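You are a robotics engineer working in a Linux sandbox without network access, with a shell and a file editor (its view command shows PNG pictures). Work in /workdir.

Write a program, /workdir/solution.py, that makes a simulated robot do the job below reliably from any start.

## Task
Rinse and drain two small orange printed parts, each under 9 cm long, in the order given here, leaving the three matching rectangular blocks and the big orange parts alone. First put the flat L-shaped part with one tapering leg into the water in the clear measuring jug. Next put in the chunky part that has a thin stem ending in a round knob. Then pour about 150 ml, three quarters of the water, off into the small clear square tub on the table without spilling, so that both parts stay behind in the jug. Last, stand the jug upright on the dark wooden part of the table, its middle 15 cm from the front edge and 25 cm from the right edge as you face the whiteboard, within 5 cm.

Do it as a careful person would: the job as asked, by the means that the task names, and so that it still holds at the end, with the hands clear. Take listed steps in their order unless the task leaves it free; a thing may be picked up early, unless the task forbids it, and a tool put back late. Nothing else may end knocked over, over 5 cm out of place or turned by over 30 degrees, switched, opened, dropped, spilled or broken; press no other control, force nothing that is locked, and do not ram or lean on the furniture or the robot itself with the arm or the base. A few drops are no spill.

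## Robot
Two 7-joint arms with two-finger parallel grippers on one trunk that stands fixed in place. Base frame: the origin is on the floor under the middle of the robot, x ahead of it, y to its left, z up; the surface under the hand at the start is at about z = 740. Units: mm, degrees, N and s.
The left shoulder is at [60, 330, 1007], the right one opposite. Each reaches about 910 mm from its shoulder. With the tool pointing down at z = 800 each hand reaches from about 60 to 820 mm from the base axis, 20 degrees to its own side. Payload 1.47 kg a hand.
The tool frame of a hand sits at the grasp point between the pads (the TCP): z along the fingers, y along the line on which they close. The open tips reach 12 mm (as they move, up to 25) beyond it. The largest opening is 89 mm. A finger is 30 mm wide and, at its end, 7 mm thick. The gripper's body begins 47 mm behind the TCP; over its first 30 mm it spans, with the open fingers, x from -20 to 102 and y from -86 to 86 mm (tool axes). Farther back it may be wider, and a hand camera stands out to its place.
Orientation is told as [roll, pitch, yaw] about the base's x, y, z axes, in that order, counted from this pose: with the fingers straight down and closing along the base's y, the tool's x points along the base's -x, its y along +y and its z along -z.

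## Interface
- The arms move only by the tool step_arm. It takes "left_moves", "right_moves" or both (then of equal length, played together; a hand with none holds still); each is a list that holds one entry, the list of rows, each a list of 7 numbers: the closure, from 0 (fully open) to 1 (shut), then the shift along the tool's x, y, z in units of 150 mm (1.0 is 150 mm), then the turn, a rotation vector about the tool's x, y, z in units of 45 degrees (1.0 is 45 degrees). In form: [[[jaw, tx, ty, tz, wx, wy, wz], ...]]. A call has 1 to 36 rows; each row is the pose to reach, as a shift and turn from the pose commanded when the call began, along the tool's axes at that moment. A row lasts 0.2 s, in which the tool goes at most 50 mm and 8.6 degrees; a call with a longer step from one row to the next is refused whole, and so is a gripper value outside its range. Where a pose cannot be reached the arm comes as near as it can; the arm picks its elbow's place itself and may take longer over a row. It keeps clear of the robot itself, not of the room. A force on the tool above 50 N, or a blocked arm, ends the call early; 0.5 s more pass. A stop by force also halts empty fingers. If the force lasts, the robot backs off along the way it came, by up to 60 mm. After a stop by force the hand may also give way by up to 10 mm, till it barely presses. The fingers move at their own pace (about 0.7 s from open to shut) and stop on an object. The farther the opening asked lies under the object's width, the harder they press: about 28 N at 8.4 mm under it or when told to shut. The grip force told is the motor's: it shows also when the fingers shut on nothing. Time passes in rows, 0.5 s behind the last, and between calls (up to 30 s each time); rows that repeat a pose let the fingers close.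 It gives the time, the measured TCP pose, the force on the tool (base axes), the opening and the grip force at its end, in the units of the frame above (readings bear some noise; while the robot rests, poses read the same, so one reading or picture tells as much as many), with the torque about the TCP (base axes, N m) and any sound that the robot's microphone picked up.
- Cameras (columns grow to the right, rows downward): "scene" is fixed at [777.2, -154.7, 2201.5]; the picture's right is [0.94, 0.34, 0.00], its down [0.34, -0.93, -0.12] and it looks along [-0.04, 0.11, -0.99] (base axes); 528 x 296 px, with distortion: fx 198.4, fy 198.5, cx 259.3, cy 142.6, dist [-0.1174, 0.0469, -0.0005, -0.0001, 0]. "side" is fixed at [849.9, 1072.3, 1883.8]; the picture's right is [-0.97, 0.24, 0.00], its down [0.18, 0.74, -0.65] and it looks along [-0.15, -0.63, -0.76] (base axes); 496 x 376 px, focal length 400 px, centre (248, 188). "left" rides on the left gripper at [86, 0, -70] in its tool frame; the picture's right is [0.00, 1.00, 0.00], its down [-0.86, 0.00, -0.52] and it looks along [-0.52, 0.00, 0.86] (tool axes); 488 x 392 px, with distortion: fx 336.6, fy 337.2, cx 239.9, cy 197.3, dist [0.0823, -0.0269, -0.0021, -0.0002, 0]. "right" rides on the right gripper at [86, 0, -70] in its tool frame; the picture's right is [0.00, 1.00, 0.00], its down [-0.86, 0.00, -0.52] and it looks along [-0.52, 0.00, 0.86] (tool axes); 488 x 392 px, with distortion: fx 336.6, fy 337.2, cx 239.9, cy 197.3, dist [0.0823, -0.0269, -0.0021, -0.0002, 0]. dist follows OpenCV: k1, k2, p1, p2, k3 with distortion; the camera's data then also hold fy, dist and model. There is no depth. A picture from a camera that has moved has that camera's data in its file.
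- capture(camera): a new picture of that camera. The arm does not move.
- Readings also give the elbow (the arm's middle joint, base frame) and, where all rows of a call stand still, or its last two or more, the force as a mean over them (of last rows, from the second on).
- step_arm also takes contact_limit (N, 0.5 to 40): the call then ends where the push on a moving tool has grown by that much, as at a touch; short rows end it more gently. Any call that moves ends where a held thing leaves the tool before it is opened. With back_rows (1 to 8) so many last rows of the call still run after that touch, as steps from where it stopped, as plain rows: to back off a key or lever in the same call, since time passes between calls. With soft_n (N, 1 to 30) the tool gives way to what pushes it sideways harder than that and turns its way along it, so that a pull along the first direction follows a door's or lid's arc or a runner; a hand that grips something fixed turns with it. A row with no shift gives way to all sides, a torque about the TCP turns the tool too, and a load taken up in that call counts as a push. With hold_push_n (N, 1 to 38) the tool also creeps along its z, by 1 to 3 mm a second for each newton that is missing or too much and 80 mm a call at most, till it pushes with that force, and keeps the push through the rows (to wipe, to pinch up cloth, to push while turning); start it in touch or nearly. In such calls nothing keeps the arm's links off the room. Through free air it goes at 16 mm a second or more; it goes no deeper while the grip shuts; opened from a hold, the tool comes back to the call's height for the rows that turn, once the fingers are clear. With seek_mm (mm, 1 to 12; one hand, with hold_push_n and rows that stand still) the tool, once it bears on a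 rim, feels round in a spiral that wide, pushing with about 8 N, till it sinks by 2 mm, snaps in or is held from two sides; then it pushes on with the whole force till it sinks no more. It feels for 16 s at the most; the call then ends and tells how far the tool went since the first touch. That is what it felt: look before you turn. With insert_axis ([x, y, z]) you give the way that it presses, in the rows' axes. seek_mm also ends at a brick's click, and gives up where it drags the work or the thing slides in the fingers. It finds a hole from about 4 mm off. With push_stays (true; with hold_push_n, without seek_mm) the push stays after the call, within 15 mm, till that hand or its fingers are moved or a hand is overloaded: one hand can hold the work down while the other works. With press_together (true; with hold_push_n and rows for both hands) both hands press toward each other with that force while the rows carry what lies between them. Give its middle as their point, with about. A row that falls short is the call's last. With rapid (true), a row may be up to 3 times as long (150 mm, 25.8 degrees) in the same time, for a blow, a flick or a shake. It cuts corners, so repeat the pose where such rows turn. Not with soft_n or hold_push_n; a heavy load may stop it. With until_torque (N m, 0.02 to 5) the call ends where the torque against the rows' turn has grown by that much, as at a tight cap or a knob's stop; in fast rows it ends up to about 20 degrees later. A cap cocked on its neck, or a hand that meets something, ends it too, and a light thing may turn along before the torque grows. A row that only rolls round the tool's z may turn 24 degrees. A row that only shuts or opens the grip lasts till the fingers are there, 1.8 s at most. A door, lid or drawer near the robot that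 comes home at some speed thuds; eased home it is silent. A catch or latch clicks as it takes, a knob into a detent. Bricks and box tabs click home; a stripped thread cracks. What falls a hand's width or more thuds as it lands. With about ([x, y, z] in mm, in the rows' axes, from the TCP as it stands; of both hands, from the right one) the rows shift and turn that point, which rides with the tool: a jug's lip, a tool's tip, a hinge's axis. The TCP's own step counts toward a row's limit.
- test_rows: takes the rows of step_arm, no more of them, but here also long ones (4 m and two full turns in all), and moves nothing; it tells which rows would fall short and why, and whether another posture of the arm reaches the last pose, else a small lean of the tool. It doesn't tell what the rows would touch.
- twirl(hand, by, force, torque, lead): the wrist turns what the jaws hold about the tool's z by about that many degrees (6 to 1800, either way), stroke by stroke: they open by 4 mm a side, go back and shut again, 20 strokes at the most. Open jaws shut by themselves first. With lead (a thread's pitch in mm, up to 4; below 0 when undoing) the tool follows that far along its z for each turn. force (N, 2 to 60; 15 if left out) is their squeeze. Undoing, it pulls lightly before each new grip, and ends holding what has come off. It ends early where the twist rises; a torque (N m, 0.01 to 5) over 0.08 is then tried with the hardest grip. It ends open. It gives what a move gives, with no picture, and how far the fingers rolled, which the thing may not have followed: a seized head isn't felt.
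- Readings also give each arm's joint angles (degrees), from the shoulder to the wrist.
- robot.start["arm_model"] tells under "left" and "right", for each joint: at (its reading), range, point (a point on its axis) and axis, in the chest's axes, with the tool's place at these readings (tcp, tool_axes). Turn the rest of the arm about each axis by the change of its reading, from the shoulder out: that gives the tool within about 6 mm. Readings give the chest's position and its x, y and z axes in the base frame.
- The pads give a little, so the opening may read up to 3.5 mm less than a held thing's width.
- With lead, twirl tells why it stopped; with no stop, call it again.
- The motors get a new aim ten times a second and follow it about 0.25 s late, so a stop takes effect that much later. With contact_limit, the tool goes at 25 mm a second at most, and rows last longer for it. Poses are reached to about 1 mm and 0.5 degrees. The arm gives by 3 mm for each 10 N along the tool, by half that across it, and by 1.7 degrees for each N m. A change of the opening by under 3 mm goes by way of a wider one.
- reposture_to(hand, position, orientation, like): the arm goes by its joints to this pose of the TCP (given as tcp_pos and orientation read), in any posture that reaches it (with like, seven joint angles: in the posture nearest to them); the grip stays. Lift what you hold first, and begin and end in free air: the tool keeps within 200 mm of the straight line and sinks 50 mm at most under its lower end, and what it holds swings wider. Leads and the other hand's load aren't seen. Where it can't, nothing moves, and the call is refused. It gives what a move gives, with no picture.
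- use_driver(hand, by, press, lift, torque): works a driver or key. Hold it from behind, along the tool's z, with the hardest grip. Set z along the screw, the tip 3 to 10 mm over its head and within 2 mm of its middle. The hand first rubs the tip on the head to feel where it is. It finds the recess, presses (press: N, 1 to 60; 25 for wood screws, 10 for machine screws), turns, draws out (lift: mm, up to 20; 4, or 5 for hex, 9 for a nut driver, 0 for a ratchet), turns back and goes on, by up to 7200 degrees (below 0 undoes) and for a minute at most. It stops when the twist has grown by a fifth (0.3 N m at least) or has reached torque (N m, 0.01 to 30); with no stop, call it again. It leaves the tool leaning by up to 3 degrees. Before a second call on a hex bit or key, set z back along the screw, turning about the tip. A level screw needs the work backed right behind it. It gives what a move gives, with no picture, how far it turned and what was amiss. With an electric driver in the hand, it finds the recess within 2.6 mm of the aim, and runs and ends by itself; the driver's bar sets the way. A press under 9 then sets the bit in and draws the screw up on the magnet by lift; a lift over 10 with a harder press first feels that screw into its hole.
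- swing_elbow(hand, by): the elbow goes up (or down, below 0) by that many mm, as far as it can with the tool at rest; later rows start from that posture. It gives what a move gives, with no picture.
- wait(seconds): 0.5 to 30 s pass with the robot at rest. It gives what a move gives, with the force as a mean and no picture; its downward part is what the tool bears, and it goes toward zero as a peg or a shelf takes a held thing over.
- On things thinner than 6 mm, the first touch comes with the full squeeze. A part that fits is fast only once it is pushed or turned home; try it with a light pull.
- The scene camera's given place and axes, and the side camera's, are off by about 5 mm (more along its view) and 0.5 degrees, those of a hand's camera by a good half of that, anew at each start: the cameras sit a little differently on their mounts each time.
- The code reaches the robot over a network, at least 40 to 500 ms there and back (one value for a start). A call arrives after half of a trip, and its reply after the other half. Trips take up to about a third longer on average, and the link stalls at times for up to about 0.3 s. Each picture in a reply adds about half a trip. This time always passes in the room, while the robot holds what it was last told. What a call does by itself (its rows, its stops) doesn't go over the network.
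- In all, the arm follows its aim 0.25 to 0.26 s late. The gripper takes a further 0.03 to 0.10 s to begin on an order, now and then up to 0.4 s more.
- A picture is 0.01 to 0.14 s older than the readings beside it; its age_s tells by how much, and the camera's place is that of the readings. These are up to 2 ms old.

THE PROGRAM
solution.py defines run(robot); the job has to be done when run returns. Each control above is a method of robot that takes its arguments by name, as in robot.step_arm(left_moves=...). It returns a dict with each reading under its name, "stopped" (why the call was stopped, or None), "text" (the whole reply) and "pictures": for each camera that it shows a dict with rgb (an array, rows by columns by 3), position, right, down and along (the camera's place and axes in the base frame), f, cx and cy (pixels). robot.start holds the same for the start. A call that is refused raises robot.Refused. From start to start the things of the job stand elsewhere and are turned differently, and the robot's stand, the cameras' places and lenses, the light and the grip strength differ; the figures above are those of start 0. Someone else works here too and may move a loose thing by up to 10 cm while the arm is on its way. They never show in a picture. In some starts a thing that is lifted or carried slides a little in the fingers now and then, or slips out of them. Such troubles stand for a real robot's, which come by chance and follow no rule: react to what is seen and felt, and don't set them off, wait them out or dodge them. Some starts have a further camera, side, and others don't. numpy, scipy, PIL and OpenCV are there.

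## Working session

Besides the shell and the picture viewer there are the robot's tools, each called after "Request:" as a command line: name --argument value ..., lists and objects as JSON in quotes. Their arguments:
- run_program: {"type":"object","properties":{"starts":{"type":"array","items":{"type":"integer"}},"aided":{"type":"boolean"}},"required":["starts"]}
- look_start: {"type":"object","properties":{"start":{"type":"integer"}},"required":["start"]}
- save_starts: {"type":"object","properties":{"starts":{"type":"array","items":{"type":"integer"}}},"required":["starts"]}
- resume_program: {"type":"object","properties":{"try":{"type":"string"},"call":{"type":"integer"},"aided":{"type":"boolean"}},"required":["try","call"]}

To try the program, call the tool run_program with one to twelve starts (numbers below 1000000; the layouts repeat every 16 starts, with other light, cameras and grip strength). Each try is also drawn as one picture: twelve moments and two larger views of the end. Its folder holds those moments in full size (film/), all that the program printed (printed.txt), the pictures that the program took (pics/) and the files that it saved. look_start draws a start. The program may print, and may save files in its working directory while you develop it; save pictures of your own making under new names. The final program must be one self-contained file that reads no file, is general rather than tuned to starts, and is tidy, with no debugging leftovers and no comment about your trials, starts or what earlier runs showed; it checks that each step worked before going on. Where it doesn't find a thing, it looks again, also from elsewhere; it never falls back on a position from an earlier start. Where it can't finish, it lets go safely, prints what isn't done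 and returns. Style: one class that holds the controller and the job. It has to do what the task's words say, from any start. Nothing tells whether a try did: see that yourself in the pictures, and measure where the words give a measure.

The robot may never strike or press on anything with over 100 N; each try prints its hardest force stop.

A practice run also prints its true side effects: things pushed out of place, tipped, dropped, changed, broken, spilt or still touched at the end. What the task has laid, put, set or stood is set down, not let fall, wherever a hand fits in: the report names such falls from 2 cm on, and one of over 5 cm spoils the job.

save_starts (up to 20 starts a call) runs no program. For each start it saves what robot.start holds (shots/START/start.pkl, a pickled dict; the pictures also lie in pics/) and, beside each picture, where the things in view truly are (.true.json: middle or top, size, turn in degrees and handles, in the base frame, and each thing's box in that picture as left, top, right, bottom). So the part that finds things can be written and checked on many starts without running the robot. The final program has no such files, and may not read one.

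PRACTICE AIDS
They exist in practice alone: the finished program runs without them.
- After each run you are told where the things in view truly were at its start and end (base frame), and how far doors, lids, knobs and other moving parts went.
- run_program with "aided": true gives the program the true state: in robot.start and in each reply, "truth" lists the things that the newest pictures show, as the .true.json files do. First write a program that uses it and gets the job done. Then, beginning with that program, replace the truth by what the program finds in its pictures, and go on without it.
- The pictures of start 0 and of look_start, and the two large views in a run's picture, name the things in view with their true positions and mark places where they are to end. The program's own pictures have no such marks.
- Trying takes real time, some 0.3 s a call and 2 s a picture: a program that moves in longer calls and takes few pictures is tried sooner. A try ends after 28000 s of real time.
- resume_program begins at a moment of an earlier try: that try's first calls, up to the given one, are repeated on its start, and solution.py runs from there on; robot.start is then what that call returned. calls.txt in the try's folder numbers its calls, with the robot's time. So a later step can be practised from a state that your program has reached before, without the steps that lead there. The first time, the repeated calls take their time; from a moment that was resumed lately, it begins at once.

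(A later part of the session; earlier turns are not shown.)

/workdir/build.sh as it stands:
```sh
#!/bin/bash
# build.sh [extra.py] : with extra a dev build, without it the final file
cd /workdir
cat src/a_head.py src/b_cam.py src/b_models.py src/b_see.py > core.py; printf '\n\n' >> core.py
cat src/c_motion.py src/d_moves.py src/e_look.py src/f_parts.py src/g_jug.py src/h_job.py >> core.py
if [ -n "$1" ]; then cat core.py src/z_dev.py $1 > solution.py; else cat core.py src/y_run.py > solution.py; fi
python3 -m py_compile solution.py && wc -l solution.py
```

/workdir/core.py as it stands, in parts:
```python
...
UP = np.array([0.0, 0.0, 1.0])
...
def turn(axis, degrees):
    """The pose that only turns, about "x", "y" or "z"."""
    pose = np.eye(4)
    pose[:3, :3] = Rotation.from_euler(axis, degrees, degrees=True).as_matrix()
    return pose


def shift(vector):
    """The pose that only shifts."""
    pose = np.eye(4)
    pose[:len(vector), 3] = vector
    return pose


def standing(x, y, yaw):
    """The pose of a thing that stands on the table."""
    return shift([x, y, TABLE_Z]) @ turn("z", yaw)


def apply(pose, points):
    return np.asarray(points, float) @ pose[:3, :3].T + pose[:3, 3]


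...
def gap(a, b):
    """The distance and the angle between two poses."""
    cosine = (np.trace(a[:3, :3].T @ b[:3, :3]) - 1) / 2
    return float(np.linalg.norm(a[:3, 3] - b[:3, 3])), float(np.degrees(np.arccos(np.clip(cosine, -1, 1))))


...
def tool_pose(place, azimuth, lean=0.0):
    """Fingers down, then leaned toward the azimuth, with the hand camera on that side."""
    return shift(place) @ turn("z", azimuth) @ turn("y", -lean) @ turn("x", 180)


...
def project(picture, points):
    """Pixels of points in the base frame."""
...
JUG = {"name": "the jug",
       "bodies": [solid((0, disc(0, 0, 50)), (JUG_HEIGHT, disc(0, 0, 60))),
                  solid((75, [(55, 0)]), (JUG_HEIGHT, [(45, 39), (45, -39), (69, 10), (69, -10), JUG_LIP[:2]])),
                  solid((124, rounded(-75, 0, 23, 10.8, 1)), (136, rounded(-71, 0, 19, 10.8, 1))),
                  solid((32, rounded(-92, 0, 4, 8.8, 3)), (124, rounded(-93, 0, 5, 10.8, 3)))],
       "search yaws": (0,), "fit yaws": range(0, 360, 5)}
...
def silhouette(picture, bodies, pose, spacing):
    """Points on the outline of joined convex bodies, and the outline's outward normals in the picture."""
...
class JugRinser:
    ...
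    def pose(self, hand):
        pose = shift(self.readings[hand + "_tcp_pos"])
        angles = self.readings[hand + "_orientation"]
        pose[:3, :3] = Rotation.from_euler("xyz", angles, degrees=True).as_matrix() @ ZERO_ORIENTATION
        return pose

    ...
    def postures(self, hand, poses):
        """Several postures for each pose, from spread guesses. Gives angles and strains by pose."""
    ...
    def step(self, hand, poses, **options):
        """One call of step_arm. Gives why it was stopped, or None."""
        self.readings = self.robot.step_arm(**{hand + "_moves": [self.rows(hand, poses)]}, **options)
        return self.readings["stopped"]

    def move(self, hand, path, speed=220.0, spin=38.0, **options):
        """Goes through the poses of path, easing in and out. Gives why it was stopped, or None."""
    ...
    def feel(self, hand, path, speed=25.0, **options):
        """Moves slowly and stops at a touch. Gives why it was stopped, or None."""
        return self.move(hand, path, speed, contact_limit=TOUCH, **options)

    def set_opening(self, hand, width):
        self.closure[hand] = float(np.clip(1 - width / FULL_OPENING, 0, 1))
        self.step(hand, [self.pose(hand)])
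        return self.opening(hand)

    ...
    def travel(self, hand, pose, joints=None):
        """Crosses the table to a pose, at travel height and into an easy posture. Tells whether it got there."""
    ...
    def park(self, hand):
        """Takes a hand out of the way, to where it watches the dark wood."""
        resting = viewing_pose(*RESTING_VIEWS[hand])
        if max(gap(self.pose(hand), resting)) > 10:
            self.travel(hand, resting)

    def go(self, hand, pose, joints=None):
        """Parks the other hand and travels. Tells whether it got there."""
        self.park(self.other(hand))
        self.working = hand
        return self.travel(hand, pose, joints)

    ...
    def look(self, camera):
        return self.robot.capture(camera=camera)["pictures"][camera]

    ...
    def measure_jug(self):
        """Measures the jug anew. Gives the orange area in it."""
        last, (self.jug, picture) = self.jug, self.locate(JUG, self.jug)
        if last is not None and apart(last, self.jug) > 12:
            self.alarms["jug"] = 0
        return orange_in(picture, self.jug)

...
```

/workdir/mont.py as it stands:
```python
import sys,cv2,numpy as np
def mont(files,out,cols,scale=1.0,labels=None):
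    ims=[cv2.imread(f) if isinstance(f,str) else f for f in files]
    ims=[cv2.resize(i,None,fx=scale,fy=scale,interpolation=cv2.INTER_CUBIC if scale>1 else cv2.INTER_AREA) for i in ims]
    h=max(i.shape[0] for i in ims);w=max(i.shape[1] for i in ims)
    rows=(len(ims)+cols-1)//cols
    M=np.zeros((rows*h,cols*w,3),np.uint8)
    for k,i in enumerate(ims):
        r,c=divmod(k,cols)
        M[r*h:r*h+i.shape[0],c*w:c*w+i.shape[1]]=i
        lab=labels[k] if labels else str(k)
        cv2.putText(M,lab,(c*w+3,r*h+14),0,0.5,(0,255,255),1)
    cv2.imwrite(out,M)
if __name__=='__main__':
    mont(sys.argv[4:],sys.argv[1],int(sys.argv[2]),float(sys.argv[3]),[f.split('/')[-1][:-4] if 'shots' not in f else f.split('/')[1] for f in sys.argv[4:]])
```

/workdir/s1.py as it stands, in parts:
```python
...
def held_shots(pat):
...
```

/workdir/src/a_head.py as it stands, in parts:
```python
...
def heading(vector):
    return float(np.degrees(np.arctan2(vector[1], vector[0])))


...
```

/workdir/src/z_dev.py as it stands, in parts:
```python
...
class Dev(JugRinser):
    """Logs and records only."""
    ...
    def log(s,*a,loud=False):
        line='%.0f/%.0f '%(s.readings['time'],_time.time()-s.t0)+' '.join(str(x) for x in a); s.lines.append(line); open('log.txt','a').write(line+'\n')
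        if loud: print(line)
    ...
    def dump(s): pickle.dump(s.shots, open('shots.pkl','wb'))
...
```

```bash
cd /workdir && cut -c1-200 runs/015_start0/printed.txt | head -12; cat > ex12.py <<'E'
GRIPS=[(25,-77,130),(25,-82,120),(25,-86,110),(45,-83,124),(45,-88,114),(60,-86,122),(0,-80,120),(0,-80,108),(15,-82,114),(0,-72,133)]
def run(robot):
    c=Dev(robot); hand='right'
    try:
        c.measure_jug(); c.jug_in_the_way=False
        def truth(tag):
            p=c.look(hand,tag); return [t for t in p['truth'] if t['name']=='measuring jug'][0]
        t=c.known['measuring jug']
        for k,(lean,x,z) in enumerate(GRIPS):
            c.jug=standing(*t['centre'][:2],t['yaw']+180)@shift([13.5,0,0])
            grip=tool_pose((x,0,z),180,-lean); g=c.jug@grip; before=g@shift([0,0,-70]); c.grip=grip
            if k==0:
                j,st=(a[0] for a in c.postures(hand,[before]))
                if not c.go(hand,before,j[st.argmin()]): print('no way'); break
            elif c.move(hand,[before],speed=100.0): print('short',lean,x,z); continue
            c.set_opening(hand,72)
            r=c.feel(hand,[g])
            if r: print(lean,x,z,'blocked',gap(c.pose(hand),g))
            else:
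                w=c.set_opening(hand,0); truth('take_jug'); ms=[]
                for a in (2,4,6,8,10):
                    c.step(hand,[g@turn('y',-a)]*2); ms.append('%.2f'%(c.jug[:3,1]@c.readings[hand+'_moment']))
                t=truth('check_grip'); print(lean,x,z,'w',w,' '.join(ms),c.readings[hand+'_force'],t['tilt'])
            c.set_opening(hand,72); c.move(hand,[c.pose(hand)@shift([0,0,-70])],speed=100.0); t=truth('left')
    except Exception as e: c.log(_tb.format_exc()); print('CRASH',repr(e))
    c.dump()
E
python3 - <<'E'
from core import *
g=tool_pose((-77,0,130),180,-25)
# jug pose if the tool turns by -10 about its y
j=g@turn('y',-10)@np.linalg.inv(g); print(apply(j,[50,0,0]))
E
./build.sh ex12.py
```

```text
begin 278.7 [483.2, -78.7, 883.3] [-0.4, 0.4, -3.5] [-0.25, 0.0, -0.02] 21.7 28.1 ([483.0, -17.0, 825.0], -90.0, 0) 
up15 279.9 [482.1, -78.3, 896.7] [0.0, 1.1, -4.8] [-0.26, 0.0, 0.03] 21.7 27.8 ([482.0, -17.0, 840.0], -90.0, 0) 
up30 281.1 [482.7, -79.6, 914.5] [-0.7, -0.7, -5.2] [-0.27, 0.05, 0.0] 21.7 28.1 ([484.0, -18.0, 857.0], -90.0, 1) 
up45 282.4 [483.4, -77.8, 927.2] [0.0, 0.3, -3.5] [-0.29, 0.01, 0.03] 21.7 27.7 ([484.0, -16.0, 870.0], -90.0, 0) 
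up60 283.7 [484.1, -78.6, 943.9] [0.1, -0.6, -4.8] [-0.29, 0.0, -0.01] 21.7 28.2 ([484.0, -17.0, 886.0], -90.0, 0) 
up75 284.9 [483.3, -80.0, 958.5] [0.6, 0.5, -3.8] [-0.27, 0.0, -0.02] 21.7 28.2 ([484.0, -18.0, 900.0], -90.0, 0) 
up90 286.2 [483.1, -77.8, 973.8] [-0.5, 0.9, -5.1] [-0.24, 0.0, -0.01] 21.7 27.9 ([484.0, -16.0, 917.0], -90.0, 0) 
up105 287.5 [483.1, -79.4, 988.5] [-0.1, 0.9, -3.6] [-0.27, 0.01, 0.01] 21.7 28.2 ([483.0, -18.0, 930.0], -90.0, 0) 
[ 7.06448477e+01 -4.12669270e-15  2.40283107e+01]
1224 solution.py
```

```bash
cd /workdir && sed -i "s/g@turn('y',-a)/g@turn('y',a)/" ex12.py && ./build.sh ex12.py
```

```text
1224 solution.py
```

Request:
run_program --starts '[33,35]' --aided true

```text
start 33: the program ran to its end; ended at 207 s after 147 calls; force stops 0; side effects: none; picture: runs/020_start33/film.png
truly, at the start (base frame, mm): printed gripper finger middle [669.0, 512.0, 747.0], turned -177.0 degrees; measuring jug middle [432.0, -25.0, 812.0], turned -90.0 degrees; printed pivot arm middle [762.0, -38.0, 753.0], turned 78.0 degrees; empty parts tub middle [383.0, 285.0, 782.0], turned -147.0 degrees; work table top [713.0, 190.0, 740.0], turned -90.0 degrees; signal wire middle [544.0, -16.0, 741.0]; signal wire middle [546.0, -14.0, 741.0]; bus adapter board middle [611.0, -120.0, 746.0], turned 164.0 degrees; bus adapter board middle [612.0, -170.0, 746.0], turned -29.0 degrees
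truly, at the end (base frame, mm): printed gripper finger middle [669.0, 512.0, 747.0], turned -177.0 degrees; measuring jug middle [435.0, -47.0, 812.0], turned -89.0 degrees; printed pivot arm middle [762.0, -38.0, 753.0], turned 78.0 degrees; empty parts tub middle [383.0, 285.0, 782.0], turned -147.0 degrees; work table top [713.0, 190.0, 740.0], turned -90.0 degrees; signal wire middle [544.0, -16.0, 741.0]; signal wire middle [546.0, -14.0, 741.0]; bus adapter board middle [611.0, -120.0, 746.0], turned 164.0 degrees; bus adapter board middle [612.0, -170.0, 746.0], turned -29.0 degrees; voltage converter board middle [607.0, -224.0, 748.0], turned 118.0 degrees; block three brass insert middle [500.0, 170.0, 757.0], slid to 0.0 (shut 0.0, open 4.0); printed mount block middle [500.0, 170.0, 748.0], turned -87.0 degrees; block two brass insert middle [500.0, 235.0, 757.0], slid to 0.0 (shut 0.0, open 4.0); printed mount block middle [500.0, 235.0, 748.0], turned -95.0 degrees; hex key middle [733.0, 94.0, 742.0], turned -90.0 degrees; cycloid disc middle [512.0, 480.0, 744.0], turned -90.0 degrees
truly, parts that move: block three brass insert slides from 0 (shut) to 4 (open) mm: 0 at the start, 0 to 0 on the way, 0 at the end; block two brass insert slides from 0 (shut) to 4 (open) mm: 0 at the start, 0 to 0 on the way, 0 at the end
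25 -77 130 w 21.9 -0.28 -0.28 -0.26 -0.23 -0.23 [0.3, -0.5, 0.7] 0
25 -82 120 w 21.4 -0.07 -0.11 -0.17 -0.18 -0.19 [0.8, -1.3, 1.3] 1
25 -86 110 w 21.8 -0.06 -0.05 -0.10 -0.06 -0.16 [1.3, 0.2, 0.2] 1
45 -83 124 w 21.5 -0.30 -0.28 -0.31 -0.22 -0.24 [-0.3, -1.6, 2.0] 1
45 -88 114 w 21.9 -0.21 -0.18 -0.20 -0.16 -0.18 [0.1, -1.4, 1.0] 0
60 -86 122 w 21.8 -0.28 -0.36 -0.35 -0.36 -0.29 [-0.4, 0.5, 0.8] 1
0 -80 120 w 22.0 -0.04 -0.01 -0.03 -0.03 -0.04 [-0.7, -0.9, -0.9] 2
0 -80 108 w 22.0 0.00 -0.00 -0.05 -0.06 -0.51 [0.0, -0.4, 2.7] 2
15 -82 114 w 21.6 -0.27 -0.22 -0.19 -0.15 -0.09 [0.6, 0.5, -0.4] 1
0 -72 133 w 21.5 -0.38 -0.52 -0.75 -0.88 -0.86 [0.1, -4.2, 10.1] 0

start 35: the program ran to its end; ended at 196 s after 147 calls; force stops 0; side effects: none; picture: runs/020_start35/film.png
truly, at the start (base frame, mm): printed gripper finger middle [761.0, 242.0, 747.0], turned 118.0 degrees; measuring jug middle [532.0, -125.0, 812.0], turned -90.0 degrees; printed pivot arm middle [745.0, -25.0, 753.0], turned -159.0 degrees; empty parts tub middle [487.0, 163.0, 782.0], turned -13.0 degrees; work table top [813.0, 90.0, 740.0], turned -90.0 degrees
truly, at the end (base frame, mm): printed gripper finger middle [761.0, 242.0, 747.0], turned 118.0 degrees; measuring jug middle [532.0, -145.0, 812.0], turned -91.0 degrees; printed pivot arm middle [745.0, -25.0, 753.0], turned -159.0 degrees; empty parts tub middle [487.0, 163.0, 782.0], turned -13.0 degrees; work table top [813.0, 90.0, 740.0], turned -90.0 degrees; signal wire middle [644.0, -116.0, 741.0]; signal wire middle [646.0, -114.0, 741.0]; bus adapter board middle [711.0, -220.0, 746.0], turned 164.0 degrees; bus adapter board middle [712.0, -270.0, 746.0], turned -29.0 degrees; voltage converter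 board middle [707.0, -324.0, 748.0], turned 118.0 degrees; block three brass insert middle [600.0, 70.0, 757.0], slid to 0.0 (shut 0.0, open 4.0); printed mount block middle [600.0, 70.0, 748.0], turned -87.0 degrees; block two brass insert middle [600.0, 135.0, 757.0], slid to 0.0 (shut 0.0, open 4.0); printed mount block middle [600.0, 135.0, 748.0], turned -95.0 degrees; hex key middle [833.0, -6.0, 742.0], turned -90.0 degrees; long printed link middle [826.0, 78.0, 759.0], turned -175.0 degrees
truly, parts that move: block three brass insert slides from 0 (shut) to 4 (open) mm: 0 at the start, 0 to 0 on the way, 0 at the end; block two brass insert slides from 0 (shut) to 4 (open) mm: 0 at the start, 0 to 0 on the way, 0 at the end
25 -77 130 w 21.4 -0.35 -0.39 -0.39 -0.36 -0.33 [0.9, 0.7, 0.5] 1
25 -82 120 w 21.4 -0.23 -0.08 -0.19 -0.13 -0.17 [1.0, -0.1, -1.0] 1
25 -86 110 w 22.1 -0.18 -0.15 -0.32 -0.17 -0.22 [-0.8, 0.8, -0.3] 0
45 -83 124 w 21.4 -0.50 -0.45 -0.37 -0.29 -0.36 [0.4, 0.1, 5.2] 0
45 -88 114 w 21.6 -0.30 -0.28 -0.29 -0.31 -0.28 [-1.2, -0.3, 0.7] 0
60 -86 122 w 21.5 -0.47 -0.46 -0.51 -0.41 -0.45 [-0.9, -1.8, 3.9] 0
0 -80 120 w 21.8 -0.08 -0.10 -0.07 0.01 -0.10 [-0.2, -1.0, -0.6] 1
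0 -80 108 w 22.1 -0.10 -0.06 0.04 -0.08 -0.54 [-0.4, 0.3, 2.4] 1
15 -82 114 w 21.3 -0.18 -0.33 -0.25 -0.14 -0.32 [-1.0, 0.4, 0.4] 1
0 -72 133 w 21.7 -0.30 -0.85 -1.19 -0.65 -0.75 [-0.3, -2.7, 7.9] 1
```

```bash
cd /workdir && cat > ex13.py <<'E'
GRIPS=[(25,-77,130),(0,-70,133),(0,-70,127),(0,-70,122),(0,-76,133),(10,-74,131),(10,-74,125),(25,-77,124),(60,-85,128),(60,-85,122),(75,-84,124),(90,-81,126),(90,-81,120)]
def run(robot):
    c=Dev(robot); hand='right'; o='left'
    try:
        c.measure_jug(); c.jug_in_the_way=False
        def truth(tag):
            p=c.look(hand,tag); return [t for t in p['truth'] if t['name']=='measuring jug'][0]
        t=c.known['measuring jug']; home=standing(*t['centre'][:2],t['yaw']+180)@shift([13.5,0,0])
        c.park(o); c.park(hand); c.set_opening(o,0)
        for k,(lean,x,z) in enumerate(GRIPS):
            c.jug=standing(*t['centre'][:2],t['yaw']+180)@shift([13.5,0,0])
            grip=tool_pose((x,0,z),180,-lean); g=c.jug@grip; before=g@shift([0,0,-60]); c.grip=grip
            if k==0 or lean>=60 and GRIPS[k-1][0]<60:
                j,st=(a[0] for a in c.postures(hand,[before]))
                if not c.travel(hand,before,j[st.argmin()]): print('no way'); break
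            elif c.move(hand,[before],speed=100.0): print('short',lean,x,z); continue
            if k==0: c.travel(o,home@tool_pose((62,0,145+25+20),0,-20)@shift([0,0,0])); print(c.pose(o)[:3,3])
            c.set_opening(hand,72)
            r=c.feel(hand,[g])
            if r: print(lean,x,z,'blocked',gap(c.pose(hand),g))
            else:
                w=c.set_opening(hand,0); t1=truth('take_jug'); ms=[]; h=home@grip
                for a in (8,16,20,23,26,29,32,36):
                    c.step(hand,[shift(a*UP)@h]*2); ms.append('%.2f'%(c.jug[:3,1]@c.readings[hand+'_moment']))
                t=truth('check_grip'); print(lean,x,z,'w',w,'push %.0f'%(c.jug[:2,0]@np.subtract(t1['centre'][:2],apply(c.jug,[-13.5,0,0])[:2])),' '.join(ms),'tilt',t['tilt'])
                c.feel(hand,[shift(-10*UP)@h])
            c.set_opening(hand,72); c.move(hand,[c.pose(hand)@shift([0,0,-60])],speed=100.0); t=truth('left')
    except Exception as e: c.log(_tb.format_exc()); print('CRASH',repr(e))
    c.dump()
E
python3 - <<'E'
from core import *
print(tool_pose((62,0,190),0,-20).round(2))
E
./build.sh ex13.py
```

```text
[[  0.94   0.    -0.34  62.  ]
 [  0.    -1.    -0.     0.  ]
 [ -0.34   0.    -0.94 190.  ]
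 [  0.     0.     0.     1.  ]]
1227 solution.py
```

Request:
run_program --starts '[33,34]' --aided true

```text
start 33: the program ran to its end; ended at 158 s after 106 calls; force stops 0; side effects: jug is still touched; picture: runs/021_start33/film.png
truly, at the start (base frame, mm): printed gripper finger middle [669.0, 512.0, 747.0], turned -177.0 degrees; measuring jug middle [432.0, -25.0, 812.0], turned -90.0 degrees; printed pivot arm middle [762.0, -38.0, 753.0], turned 78.0 degrees; empty parts tub middle [383.0, 285.0, 782.0], turned -147.0 degrees; work table top [713.0, 190.0, 740.0], turned -90.0 degrees; signal wire middle [544.0, -16.0, 741.0]; signal wire middle [546.0, -14.0, 741.0]; bus adapter board middle [611.0, -120.0, 746.0], turned 164.0 degrees; bus adapter board middle [612.0, -170.0, 746.0], turned -29.0 degrees
truly, at the end (base frame, mm): printed gripper finger middle [669.0, 512.0, 747.0], turned -177.0 degrees; measuring jug middle [419.0, -47.0, 812.0], turned -105.0 degrees; printed pivot arm middle [762.0, -38.0, 753.0], turned 78.0 degrees; empty parts tub middle [383.0, 285.0, 782.0], turned -147.0 degrees; work table top [713.0, 190.0, 740.0], turned -90.0 degrees; signal wire middle [544.0, -16.0, 741.0]; signal wire middle [546.0, -14.0, 741.0]; block three brass insert middle [500.0, 170.0, 757.0], slid to 0.0 (shut 0.0, open 4.0); printed mount block middle [500.0, 170.0, 748.0], turned -87.0 degrees; bus adapter board middle [611.0, -120.0, 746.0], turned 164.0 degrees; bus adapter board middle [612.0, -170.0, 746.0], turned -29.0 degrees; block two brass insert middle [500.0, 235.0, 757.0], slid to 0.0 (shut 0.0, open 4.0); voltage converter board middle [607.0, -224.0, 748.0], turned 118.0 degrees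; printed mount block middle [500.0, 235.0, 748.0], turned -95.0 degrees; printed mount block middle [500.0, 300.0, 748.0], turned -86.0 degrees; hex key middle [733.0, 94.0, 742.0], turned -90.0 degrees
truly, parts that move: block three brass insert slides from 0 (shut) to 4 (open) mm: 0 at the start, 0 to 0 on the way, 0 at the end; block two brass insert slides from 0 (shut) to 4 (open) mm: 0 at the start, 0 to 0 on the way, 0 at the end; block one brass insert slides from 0 (shut) to 4 (open) mm: 0 at the start, 0 to 0 on the way, 0 at the end
[432.  51. 930.]
25 -77 130 w 21.8 push 2 0.00 0.30 0.25 0.28 0.36 0.49 0.49 0.46 tilt 3
0 -70 133 w 21.8 push 1 0.22 0.23 0.25 0.24 0.27 0.20 0.22 0.22 tilt 8
0 -70 127 w 21.2 push 4 0.26 0.25 0.27 0.23 0.23 0.24 0.32 0.24 tilt 5
0 -70 122 w 21.1 push 1 0.23 0.23 0.22 0.26 0.28 0.25 0.24 0.44 tilt 6
0 -76 133 w 21.5 push 0 0.02 -0.08 0.28 0.19 0.22 0.17 0.14 0.20 tilt 14
CRASH Refused('row 1 steps farther than a row can; nothing moved')

start 34: the program ran to its end; ended at 152 s after 106 calls; force stops 0; side effects: jug is still touched; picture: runs/021_start34/film.png
truly, at the start (base frame, mm): printed gripper finger middle [672.0, 304.0, 747.0], turned -131.0 degrees; measuring jug middle [482.0, -125.0, 812.0], turned -90.0 degrees; printed pivot arm middle [770.0, -200.0, 753.0], turned -118.0 degrees; empty parts tub middle [423.0, 162.0, 782.0], turned -146.0 degrees; work table top [763.0, 90.0, 740.0], turned -90.0 degrees; block three brass insert middle [550.0, 70.0, 757.0], slid to 0.0 (shut 0.0, open 4.0); block two brass insert middle [550.0, 135.0, 757.0], slid to 0.0 (shut 0.0, open 4.0); printed mount block middle [550.0, 70.0, 748.0], turned -87.0 degrees; printed mount block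 middle [550.0, 135.0, 748.0], turned -95.0 degrees; block one brass insert middle [550.0, 200.0, 757.0], slid to 0.0 (shut 0.0, open 4.0); printed mount block middle [550.0, 200.0, 748.0], turned -86.0 degrees; new ring bearing middle [562.0, 290.0, 743.0], turned -90.0 degrees
truly, at the end (base frame, mm): printed gripper finger middle [672.0, 304.0, 747.0], turned -131.0 degrees; measuring jug middle [476.0, -137.0, 812.0], turned -100.0 degrees; printed pivot arm middle [770.0, -200.0, 753.0], turned -118.0 degrees; empty parts tub middle [423.0, 162.0, 782.0], turned -146.0 degrees; work table top [763.0, 90.0, 740.0], turned -90.0 degrees; signal wire middle [594.0, -116.0, 741.0]; signal wire middle [596.0, -114.0, 741.0]; block three brass insert middle [550.0, 70.0, 757.0], slid to 0.0 (shut 0.0, open 4.0); printed mount block middle [550.0, 70.0, 748.0], turned -87.0 degrees; bus adapter board middle [661.0, -220.0, 746.0], turned 164.0 degrees; bus adapter board middle [662.0, -270.0, 746.0], turned -29.0 degrees; block two brass insert middle [550.0, 135.0, 757.0], slid to 0.0 (shut 0.0, open 4.0); voltage converter board middle [657.0, -324.0, 748.0], turned 118.0 degrees; printed mount block middle [550.0, 135.0, 748.0], turned -95.0 degrees; printed mount block middle [550.0, 200.0, 748.0], turned -86.0 degrees; hex key middle [783.0, -6.0, 742.0], turned -90.0 degrees
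truly, parts that move: block three brass insert slides from 0 (shut) to 4 (open) mm: 0 at the start, 0 to 0 on the way, 0 at the end; block two brass insert slides from 0 (shut) to 4 (open) mm: 0 at the start, 0 to 0 on the way, 0 at the end; block one brass insert slides from 0 (shut) to 4 (open) mm: 0 at the start, 0 to 0 on the way, 0 at the end
[482. -49. 930.]
25 -77 130 w 21.7 push 2 0.25 0.25 0.34 0.57 0.61 0.67 0.68 0.60 tilt 4
0 -70 133 w 21.6 push 1 0.24 0.28 0.26 0.27 0.30 0.29 0.32 0.29 tilt 6
0 -70 127 w 21.1 push 2 0.25 0.24 0.26 0.32 0.26 0.30 0.29 0.32 tilt 6
0 -70 122 w 21.0 push 2 0.23 0.21 0.27 0.30 0.30 0.35 0.32 0.66 tilt 6
0 -76 133 w 21.6 push 0 0.09 -0.13 0.17 0.23 0.20 0.22 0.23 0.20 tilt 13
CRASH Refused('row 1 steps farther than a row can; nothing moved')
```

```bash
cd /workdir && python3 - <<'E'
s=open('ex13.py').read()
s=s.replace("GRIPS=[(25,-77,130),(0,-70,133),(0,-70,127),(0,-70,122),(0,-76,133),(10,-74,131),(10,-74,125),(25,-77,124),(60,-85,128),(60,-85,122),(75,-84,124),(90,-81,126),(90,-81,120)]",
"GRIPS=[(25,-76,124),(25,-75,117),(15,-72,130),(15,-72,123),(15,-71,117),(8,-69,123),(35,-79,122),(60,-84,128),(60,-83,120),(75,-82,122),(90,-79,126),(90,-79,119)]")
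s=s.replace("if k==0: c.travel(o,home@tool_pose((62,0,145+25+20),0,-20)@shift([0,0,0])); print(c.pose(o)[:3,3])",
"press=standing(*c.jug[:2,3],heading(c.jug[:3,0]))@tool_pose((62,0,145+25+20),0,-20)\n            c.travel(o,press) if k==0 else c.move(o,[press])")
s=s.replace("h=home@grip","h=g").replace("c.feel(hand,[shift(-10*UP)@h])","c.feel(hand,[h]); c.set_opening(hand,40); c.move(hand,[h])")
open('ex13.py','w').write(s)
E
./build.sh ex13.py
```

```text
1228 solution.py
```

Request:
run_program --starts '[33,34]' --aided true

```text
start 33: the program ran to its end; ended at 374 s after 263 calls; force stops 0; side effects: none; picture: runs/022_start33/film.png
truly, at the start (base frame, mm): printed gripper finger middle [669.0, 512.0, 747.0], turned -177.0 degrees; measuring jug middle [432.0, -25.0, 812.0], turned -90.0 degrees; printed pivot arm middle [762.0, -38.0, 753.0], turned 78.0 degrees; empty parts tub middle [383.0, 285.0, 782.0], turned -147.0 degrees; work table top [713.0, 190.0, 740.0], turned -90.0 degrees; signal wire middle [544.0, -16.0, 741.0]; signal wire middle [546.0, -14.0, 741.0]; bus adapter board middle [611.0, -120.0, 746.0], turned 164.0 degrees; bus adapter board middle [612.0, -170.0, 746.0], turned -29.0 degrees
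truly, at the end (base frame, mm): printed gripper finger middle [669.0, 512.0, 747.0], turned -177.0 degrees; measuring jug middle [430.0, -13.0, 812.0], turned -107.0 degrees; printed pivot arm middle [762.0, -38.0, 753.0], turned 78.0 degrees; empty parts tub middle [383.0, 285.0, 782.0], turned -147.0 degrees; work table top [713.0, 190.0, 740.0], turned -90.0 degrees; block three brass insert middle [500.0, 170.0, 757.0], slid to 0.0 (shut 0.0, open 4.0); printed mount block middle [500.0, 170.0, 748.0], turned -87.0 degrees; signal wire middle [546.0, -14.0, 741.0]; signal wire middle [544.0, -16.0, 741.0]; bus adapter board middle [611.0, -120.0, 746.0], turned 164.0 degrees; block two brass insert middle [500.0, 235.0, 757.0], slid to 0.0 (shut 0.0, open 4.0); bus adapter board middle [612.0, -170.0, 746.0], turned -29.0 degrees; voltage converter board middle [607.0, -224.0, 748.0], turned 118.0 degrees; printed mount block middle [500.0, 235.0, 748.0], turned -95.0 degrees; printed mount block middle [500.0, 300.0, 748.0], turned -86.0 degrees; hex key middle [733.0, 94.0, 742.0], turned -90.0 degrees
truly, parts that move: block three brass insert slides from 0 (shut) to 4 (open) mm: 0 at the start, 0 to 0 on the way, 0 at the end; block two brass insert slides from 0 (shut) to 4 (open) mm: 0 at the start, 0 to 0 on the way, 0 at the end
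25 -76 124 w 21.9 push 2 0.09 0.26 0.28 0.28 0.40 0.43 0.52 0.56 tilt 2
25 -75 117 w 21.2 push 4 0.22 0.29 0.26 0.25 0.24 0.24 0.25 0.27 tilt 4
15 -72 130 w 21.7 push 2 0.26 0.26 0.30 0.26 0.35 0.62 0.66 0.71 tilt 3
15 -72 123 w 21.1 push 3 0.24 0.24 0.26 0.28 0.49 0.64 0.83 0.73 tilt 3
15 -71 117 w 21.8 push 2 0.24 0.27 0.23 0.34 0.45 0.60 0.89 0.88 tilt 2
8 -69 123 w 21.2 push 3 0.24 0.23 0.29 0.24 0.38 0.54 0.83 0.81 tilt 2
35 -79 122 w 21.1 push 2 0.27 0.25 0.28 0.49 0.45 0.55 0.51 0.52 tilt 4
60 -84 128 w 22.1 push 1 0.29 0.30 0.27 0.37 0.34 0.32 0.29 0.35 tilt 8
60 -83 120 w 21.5 push 1 0.25 0.31 0.32 0.30 0.29 0.31 0.45 0.34 tilt 6
75 -82 122 w 22.1 push 1 0.22 0.33 0.30 0.35 0.36 0.33 0.18 0.22 tilt 14
90 -79 126 w 22.1 push 3 0.14 0.24 0.24 0.25 0.28 0.27 0.25 0.29 tilt 6
90 -79 119 w 22.1 push 1 0.12 0.27 0.26 0.27 0.28 0.43 0.46 0.62 tilt 5

start 34: the program ran to its end; ended at 355 s after 263 calls; force stops 0; side effects: none; picture: runs/022_start34/film.png
truly, at the start (base frame, mm): printed gripper finger middle [672.0, 304.0, 747.0], turned -131.0 degrees; measuring jug middle [482.0, -125.0, 812.0], turned -90.0 degrees; printed pivot arm middle [770.0, -200.0, 753.0], turned -118.0 degrees; empty parts tub middle [423.0, 162.0, 782.0], turned -146.0 degrees; work table top [763.0, 90.0, 740.0], turned -90.0 degrees; block three brass insert middle [550.0, 70.0, 757.0], slid to 0.0 (shut 0.0, open 4.0); block two brass insert middle [550.0, 135.0, 757.0], slid to 0.0 (shut 0.0, open 4.0); printed mount block middle [550.0, 70.0, 748.0], turned -87.0 degrees; printed mount block middle [550.0, 135.0, 748.0], turned -95.0 degrees; block one brass insert middle [550.0, 200.0, 757.0], slid to 0.0 (shut 0.0, open 4.0); printed mount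 block middle [550.0, 200.0, 748.0], turned -86.0 degrees; new ring bearing middle [562.0, 290.0, 743.0], turned -90.0 degrees
truly, at the end (base frame, mm): printed gripper finger middle [672.0, 304.0, 747.0], turned -131.0 degrees; measuring jug middle [491.0, -110.0, 812.0], turned -95.0 degrees; printed pivot arm middle [770.0, -200.0, 753.0], turned -118.0 degrees; empty parts tub middle [423.0, 162.0, 782.0], turned -146.0 degrees; work table top [763.0, 90.0, 740.0], turned -90.0 degrees; signal wire middle [594.0, -116.0, 741.0]; signal wire middle [596.0, -114.0, 741.0]; block three brass insert middle [550.0, 70.0, 757.0], slid to 0.0 (shut 0.0, open 4.0); bus adapter board middle [661.0, -220.0, 746.0], turned 164.0 degrees; printed mount block middle [550.0, 70.0, 748.0], turned -87.0 degrees; bus adapter board middle [662.0, -270.0, 746.0], turned -29.0 degrees; voltage converter board middle [657.0, -324.0, 748.0], turned 118.0 degrees; block two brass insert middle [550.0, 135.0, 757.0], slid to 0.0 (shut 0.0, open 4.0); printed mount block middle [550.0, 135.0, 748.0], turned -95.0 degrees; printed mount block middle [550.0, 200.0, 748.0], turned -86.0 degrees; hex key middle [783.0, -6.0, 742.0], turned -90.0 degrees
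truly, parts that move: block three brass insert slides from 0 (shut) to 4 (open) mm: 0 at the start, 0 to 0 on the way, 0 at the end; block two brass insert slides from 0 (shut) to 4 (open) mm: 0 at the start, 0 to 0 on the way, 0 at the end; block one brass insert slides from 0 (shut) to 4 (open) mm: 0 at the start, 0 to 0 on the way, 0 at the end
25 -76 124 w 21.3 push 2 0.28 0.34 0.28 0.35 0.56 0.76 0.84 0.75 tilt 2
25 -75 117 w 21.2 push 3 0.25 0.28 0.29 0.28 0.36 0.66 0.67 0.82 tilt 2
15 -72 130 w 21.6 push 3 0.22 0.28 0.35 0.24 0.35 0.53 0.71 0.64 tilt 2
15 -72 123 w 21.1 push 2 0.25 0.27 0.32 0.42 0.57 0.81 0.87 0.98 tilt 1
15 -71 117 w 21.1 push 3 0.25 0.25 0.26 0.25 0.42 0.49 0.68 0.93 tilt 1
8 -69 123 w 21.2 push 4 0.21 0.23 0.27 0.25 0.28 0.32 0.55 0.83 tilt 1
35 -79 122 w 21.2 push 2 0.26 0.26 0.28 0.35 0.45 0.61 0.62 0.59 tilt 4
60 -84 128 w 21.8 push 0 0.10 0.29 0.29 0.25 0.28 0.02 0.20 0.18 tilt 21
60 -83 120 w 21.6 push 1 0.28 0.30 0.38 0.67 0.56 0.55 0.61 0.49 tilt 5
75 -82 122 w 22.0 push 1 0.08 0.03 0.13 0.27 0.24 0.19 0.27 0.21 tilt 14
90 -79 126 w 21.9 push 2 0.10 0.25 0.25 0.23 0.22 0.24 0.42 0.44 tilt 6
90 -79 119 w 22.1 push 2 0.13 0.23 0.27 0.26 0.28 0.38 0.44 0.67 tilt 5
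```

```bash
cd /workdir && sed -i "s/^GRIPS=.*/GRIPS=[(25,-76,124),(20,-74,124),(15,-72,123),(15,-72,127),(11,-70,123),(8,-69,123),(8,-69,128),(8,-68,117),(4,-67,123)]/" ex12.py && ./build.sh ex12.py && sed -n 1,200p mock.py | cut -c1-220
```

```text
1224 solution.py
import pickle,json,time,sys,copy,os
exec(open('/workdir/core.py').read()); exec(open('/workdir/src/z_dev.py').read())
_pin={}
class Mock:
    class Refused(Exception): pass
    def __init__(s,n,rng=None):
        s.start=pickle.load(open(f'/workdir/shots/{n}/start.pkl','rb')); s.r={k:v for k,v in s.start.items() if k!='pictures'}
        s.k=JugRinser(s); s.k.readings=s.r; s.w={'left':0,'right':0}; s.weight=3.95; s.r['time']=0.
        T={t['name']:t for t in json.load(open(f'/workdir/shots/{n}/pics/000_scene.true.json'))['things']}
        def P(n,dy=0):
            t=T[n]; p=standing(*t['centre'][:2],t['yaw']+dy); return p
        s.true={'the jug':P('measuring jug',180)@shift([15,0,0]),'the tub':P('empty parts tub'),PARTS[0]['name']:P('printed gripper finger')@PARTS[0]['rests'][0],PARTS[1]['name']:P('printed pivot arm')@PARTS[1]['rests'][
        w=T['work table']['top']; s.goal=np.array([w[0]-343,w[1]-360]); s.held=None; s.worst=0
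        if rng is not None:
            for k in s.true:
                for _ in range(100):
                    a=rng.uniform(0,6.28); p=nudge(s.true[k],[*(rng.uniform(50,100)*np.array([np.cos(a),np.sin(a)])),rng.uniform(-40,40)])
                    if p[0,3]>s.goal[0]-90 and all(apart(p,q)>125 for kk,q in s.true.items() if kk!=k): s.true[k]=p; break
    def set(s,h,j):
        tcp,tool,_,_=s.k.forward(h,j[None]); s.r[h+'_joint angles']=j.tolist(); s.r[h+'_tcp_pos']=tcp[0].tolist()
        s.r[h+'_orientation']=Rotation.from_matrix(tool[0]@ZERO_ORIENTATION).as_euler('xyz',degrees=True).tolist()
    def out(s,stopped=None): return dict(s.r,stopped=stopped,text='')
    def step_arm(s,left_moves=None,right_moves=None,contact_limit=None):
        h='left' if left_moves else 'right'; rows=(left_moves or right_moves)[0]; P=s.k.pose(h); j=s.k.joints(h); prev=np.eye(4)
        assert 1<=len(rows)<=36,len(rows)
        for r in rows:
            d=shift(np.array(r[1:4])*150); d[:3,:3]=Rotation.from_rotvec(np.array(r[4:])*45,degrees=True).as_matrix()
            g=gap(prev,d); assert g[0]<=50 and g[1]<=8.6,g; prev=d
            j,st=s.k.solve(h,P@d,j[None],4); j=j[0]; s.worst=max(s.worst,st[0]%10); s.r['time']+=max(0.2,g[0]/25 if contact_limit else 0)
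        s.set(h,j); s.r['time']+=0.7; c=rows[-1][0]; s.r[h+'_gripper_width']=s.w[h] if c==1 else 89*(1-c)
        if s.held and s.held[0]==h:
            p=s.k.pose(h)@s.held[1]; s.true['the jug']=p; s.weight=min(s.weight,np.interp(np.degrees(np.arccos(min(1,p[2,2]))),[62,68,73,83],[3.95,3.2,2.55,2.2]))
            if c<1: s.held=None; s.true['the jug']=standing(*p[:2,3],heading(p[:3,0]))
        elif c==1 and s.w[h]==21.5: s.held=h,np.linalg.inv(s.k.pose(h))@s.true['the jug']
        return s.out()
    def reposture_to(s,hand,position,orientation,like): s.set(hand,np.array(like)); s.r['time']+=4; return s.out()
    def wait(s,seconds):
        s.r['time']+=seconds
        for h in HANDS: s.r[h+'_mean force']=[0,0,-s.weight]
        return s.out()
    def capture(s,camera):
        p=s.k.pose(camera); ax=CAMERA_AXES@p[:3,:3].T
        return dict(pictures={camera:dict(rgb=np.full((392,488,3),200,np.uint8),position=apply(p,CAMERA_PLACE),right=ax[0],down=ax[1],along=ax[2],f=337,cx=240,cy=197)})
def seen(pic,p):
    u=project(pic,p[:3,3]); return 30<u[0]<460 and 20<u[1]<300
def play(n,rng=None,show=False):
    m=Mock(n,rng); g=globals(); area=[0]
    g['find_vessel']=lambda pic,v,lo,hi,e=():(0.6,m.true[v['name']]) if seen(pic,m.true[v['name']]) else (0,None)
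    g['find_part']=lambda pic,p,r,lo,hi:[(0.9,m.true[p['name']])] if seen(pic,m.true[p['name']]) else []
    g['find_corner']=lambda pic:(0.4,standing(*(m.goal-[150,250]),0)); g['orange_in']=lambda *a:area[0]
    class C(Dev):
        def log(s,*a,loud=False):
            if show or loud or a[0] in('hold','pinch plan'): s.lines.append('%.0f '%s.readings['time']+' '.join(str(x) for x in a))
        def dump(s): pass
        def pinch(s,h,grasp,w,o): m.w[h]=w; return super().pinch(h,grasp,w,o)
        def release(s,*a): area[0]+=1500; return super().release(*a)
        def jug_is_still_there(s,h): return True
        def take_jug(s,h,*a): m.w[h]=21.5; return super().take_jug(h,*a)
        def watch_tub(s,h): s.park(s.other(h))
        def tub_is_still_there(s): return True
    c=C(m); c.known_pinches=_pin; t=time.time(); print('==',n,*[_p(p) for p in m.true.values()]); c.do_job()
    print('  '+'\n  '.join(c.lines)); print('  end %.0f s, cpu %.0f, worst %.2f'%(m.r['time'],time.time()-t,m.worst),apply(m.true['the jug'],JUG_MIDDLE)[:2]-m.goal)
if __name__=='__main__':
    if sys.argv[1]=='show': play(int(sys.argv[2]),show=True)
    elif sys.argv[1]=='all':
        for n in range(16): play(n)
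    else:
        for k in range(int(sys.argv[1]),int(sys.argv[2])): play(k%16,np.random.default_rng(k))
```

Request:
run_program --starts '[33,34]' --aided true

```text
start 33: the program ran to its end; ended at 185 s after 133 calls; force stops 0; side effects: none; picture: runs/023_start33/film.png
truly, at the start (base frame, mm): printed gripper finger middle [669.0, 512.0, 747.0], turned -177.0 degrees; measuring jug middle [432.0, -25.0, 812.0], turned -90.0 degrees; printed pivot arm middle [762.0, -38.0, 753.0], turned 78.0 degrees; empty parts tub middle [383.0, 285.0, 782.0], turned -147.0 degrees; work table top [713.0, 190.0, 740.0], turned -90.0 degrees; signal wire middle [544.0, -16.0, 741.0]; signal wire middle [546.0, -14.0, 741.0]; bus adapter board middle [611.0, -120.0, 746.0], turned 164.0 degrees; bus adapter board middle [612.0, -170.0, 746.0], turned -29.0 degrees
truly, at the end (base frame, mm): printed gripper finger middle [669.0, 512.0, 747.0], turned -177.0 degrees; measuring jug middle [430.0, 6.0, 812.0], turned -92.0 degrees; printed pivot arm middle [762.0, -38.0, 753.0], turned 78.0 degrees; empty parts tub middle [383.0, 285.0, 782.0], turned -147.0 degrees; work table top [713.0, 190.0, 740.0], turned -90.0 degrees; signal wire middle [544.0, -16.0, 741.0]; signal wire middle [546.0, -14.0, 741.0]; bus adapter board middle [611.0, -120.0, 746.0], turned 164.0 degrees; block three brass insert middle [500.0, 170.0, 757.0], slid to 0.0 (shut 0.0, open 4.0); printed mount block middle [500.0, 170.0, 748.0], turned -87.0 degrees; bus adapter board middle [612.0, -170.0, 746.0], turned -29.0 degrees; voltage converter board middle [607.0, -224.0, 748.0], turned 118.0 degrees; block two brass insert middle [500.0, 235.0, 757.0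], slid to 0.0 (shut 0.0, open 4.0); printed mount block middle [500.0, 235.0, 748.0], turned -95.0 degrees; hex key middle [733.0, 94.0, 742.0], turned -90.0 degrees; printed mount block middle [500.0, 300.0, 748.0], turned -86.0 degrees
truly, parts that move: block three brass insert slides from 0 (shut) to 4 (open) mm: 0 at the start, 0 to 0 on the way, 0 at the end; block two brass insert slides from 0 (shut) to 4 (open) mm: 0 at the start, 0 to 0 on the way, 0 at the end; block one brass insert slides from 0 (shut) to 4 (open) mm: 0 at the start, 0 to 0 on the way, 0 at the end
25 -76 124 w 21.3 -0.19 -0.20 -0.15 -0.16 -0.17 [1.3, -0.7, 3.6] 0
20 -74 124 w 21.2 -0.23 -0.21 -0.15 -0.11 -0.16 [0.2, -0.1, -0.1] 1
15 -72 123 w 21.1 -0.27 -0.23 -0.28 -0.23 -0.16 [0.8, -0.6, 1.1] 1
15 -72 127 w 21.4 -0.28 -0.27 -0.28 -0.17 -0.19 [-0.1, -0.5, 1.2] 1
11 -70 123 w 21.2 -0.19 -0.17 -0.14 -0.15 -0.17 [1.3, -0.4, 2.8] 0
8 -69 123 w 21.3 -0.31 -0.28 -0.30 -0.25 -0.24 [-0.2, -1.1, 1.7] 0
8 -69 128 w 21.5 -0.24 -0.25 -0.25 -0.17 -0.14 [1.6, -0.3, 7.8] 0
8 -68 117 w 21.1 -0.04 0.03 0.02 0.02 -0.03 [-1.0, -0.1, -0.9] 3
4 -67 123 w 21.3 -0.21 -0.33 -0.41 -0.37 -0.29 [0.6, -1.2, 2.9] 1

start 34: the program ran to its end; ended at 179 s after 133 calls; force stops 0; side effects: none; picture: runs/023_start34/film.png
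truly, at the start (base frame, mm): printed gripper finger middle [672.0, 304.0, 747.0], turned -131.0 degrees; measuring jug middle [482.0, -125.0, 812.0], turned -90.0 degrees; printed pivot arm middle [770.0, -200.0, 753.0], turned -118.0 degrees; empty parts tub middle [423.0, 162.0, 782.0], turned -146.0 degrees; work table top [763.0, 90.0, 740.0], turned -90.0 degrees; block three brass insert middle [550.0, 70.0, 757.0], slid to 0.0 (shut 0.0, open 4.0); block two brass insert middle [550.0, 135.0, 757.0], slid to 0.0 (shut 0.0, open 4.0); printed mount block middle [550.0, 70.0, 748.0], turned -87.0 degrees; printed mount block middle [550.0, 135.0, 748.0], turned -95.0 degrees; block one brass insert middle [550.0, 200.0, 757.0], slid to 0.0 (shut 0.0, open 4.0); printed mount block middle [550.0, 200.0, 748.0], turned -86.0 degrees; new ring bearing middle [562.0, 290.0, 743.0], turned -90.0 degrees
truly, at the end (base frame, mm): printed gripper finger middle [672.0, 304.0, 747.0], turned -131.0 degrees; measuring jug middle [480.0, -95.0, 812.0], turned -92.0 degrees; printed pivot arm middle [770.0, -200.0, 753.0], turned -118.0 degrees; empty parts tub middle [423.0, 162.0, 782.0], turned -146.0 degrees; work table top [763.0, 90.0, 740.0], turned -90.0 degrees; signal wire middle [594.0, -116.0, 741.0]; signal wire middle [596.0, -114.0, 741.0]; bus adapter board middle [661.0, -220.0, 746.0], turned 164.0 degrees; block three brass insert middle [550.0, 70.0, 757.0], slid to 0.0 (shut 0.0, open 4.0); printed mount block middle [550.0, 70.0, 748.0], turned -87.0 degrees; bus adapter board middle [662.0, -270.0, 746.0], turned -29.0 degrees; voltage converter board middle [657.0, -324.0, 748.0], turned 118.0 degrees; block two brass insert middle [550.0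, 135.0, 757.0], slid to 0.0 (shut 0.0, open 4.0); printed mount block middle [550.0, 135.0, 748.0], turned -95.0 degrees; hex key middle [783.0, -6.0, 742.0], turned -90.0 degrees; printed mount block middle [550.0, 200.0, 748.0], turned -86.0 degrees
truly, parts that move: block three brass insert slides from 0 (shut) to 4 (open) mm: 0 at the start, 0 to 0 on the way, 0 at the end; block two brass insert slides from 0 (shut) to 4 (open) mm: 0 at the start, 0 to 0 on the way, 0 at the end; block one brass insert slides from 0 (shut) to 4 (open) mm: 0 at the start, 0 to 0 on the way, 0 at the end
25 -76 124 w 21.0 -0.34 -0.29 -0.26 -0.24 -0.22 [0.0, -0.9, 2.0] 0
20 -74 124 w 21.1 -0.28 -0.23 -0.18 -0.19 -0.08 [0.5, 1.2, 0.1] 1
15 -72 123 w 20.9 -0.32 -0.31 -0.26 -0.29 -0.23 [1.0, -1.3, 2.1] 0
15 -72 127 w 21.1 -0.32 -0.30 -0.33 -0.24 -0.23 [0.1, 0.0, 1.0] 1
11 -70 123 w 21.2 -0.18 -0.20 -0.13 -0.18 -0.08 [0.7, 0.4, 0.8] 0
8 -69 123 w 21.2 -0.33 -0.29 -0.31 -0.25 -0.27 [1.4, -2.2, 2.1] 0
8 -69 128 w 21.5 -0.34 -0.28 -0.23 -0.21 -0.16 [1.8, 1.3, 6.0] 0
8 -68 117 w 21.8 -0.13 -0.02 -0.05 0.00 -0.02 [0.2, -0.7, -0.1] 3
4 -67 123 w 21.2 -0.51 -0.39 -0.43 -0.26 -0.28 [0.7, 0.0, 1.7] 0
```

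```bash
cd /workdir && grep -h "weigh 12" runs/019_start3[0347]/log.txt | cut -c1-100 | head -8; cat > s3.py <<'E'
import sys
from s1 import *
from mont import mont
ims=[];lab=[]
for a in sys.argv[1:]:
    run,idx=a.split(':'); idx=list(map(int,idx.split(',')))
    for f,i,s,tool,j in held_shots('runs/'+run):
        if i in idx:
            im=s['rgb'][...,::-1].copy()
            for u,v in project(s,silhouette(s,JUG['bodies'],j,8)[0]): cv2.circle(im,(int(u),int(v)),1,(0,255,0),-1)
            g=np.linalg.inv(j)@tool; ims.append(im); lab.append('%s %d (%.0f,%.0f,%.0f)'%(run,i,g[0,3],g[2,3],np.degrees(np.arctan2(g[0,2],-g[2,2]))))
mont(ims,'v/s.png',3,1.0,lab)
E
python3 s3.py 023_start33:8,17 019_start37:23,26,30 019_start35:23,29 018_start24:23,25
```

```text
306/908 weigh 12.0 3.16 tool [412. 304. 988.] 21.4 [-0.14, 0.01, -0.03]
324/1021 weigh 12.0 2.85 tool [410. 294. 992.] 21.4 [-0.11, 0.02, -0.01]
342/1123 weigh 12.0 2.68 tool [409. 284. 994.] 21.4 [-0.15, 0.0, -0.03]
360/1202 weigh 12.0 2.43 tool [408. 279. 996.] 21.4 [-0.11, -0.03, 0.01]
558/1193 weigh 12.0 3.22 tool [382. 365. 988.] 21.8 [-0.12, -0.02, 0.01]
576/1300 weigh 12.0 2.87 tool [383. 356. 992.] 21.8 [-0.11, 0.0, -0.02]
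594/1381 weigh 12.0 2.68 tool [382. 348. 993.] 21.8 [-0.14, -0.02, 0.04]
611/1424 weigh 12.0 2.59 tool [382. 345. 995.] 21.8 [-0.16, 0.0, 0.03]
```

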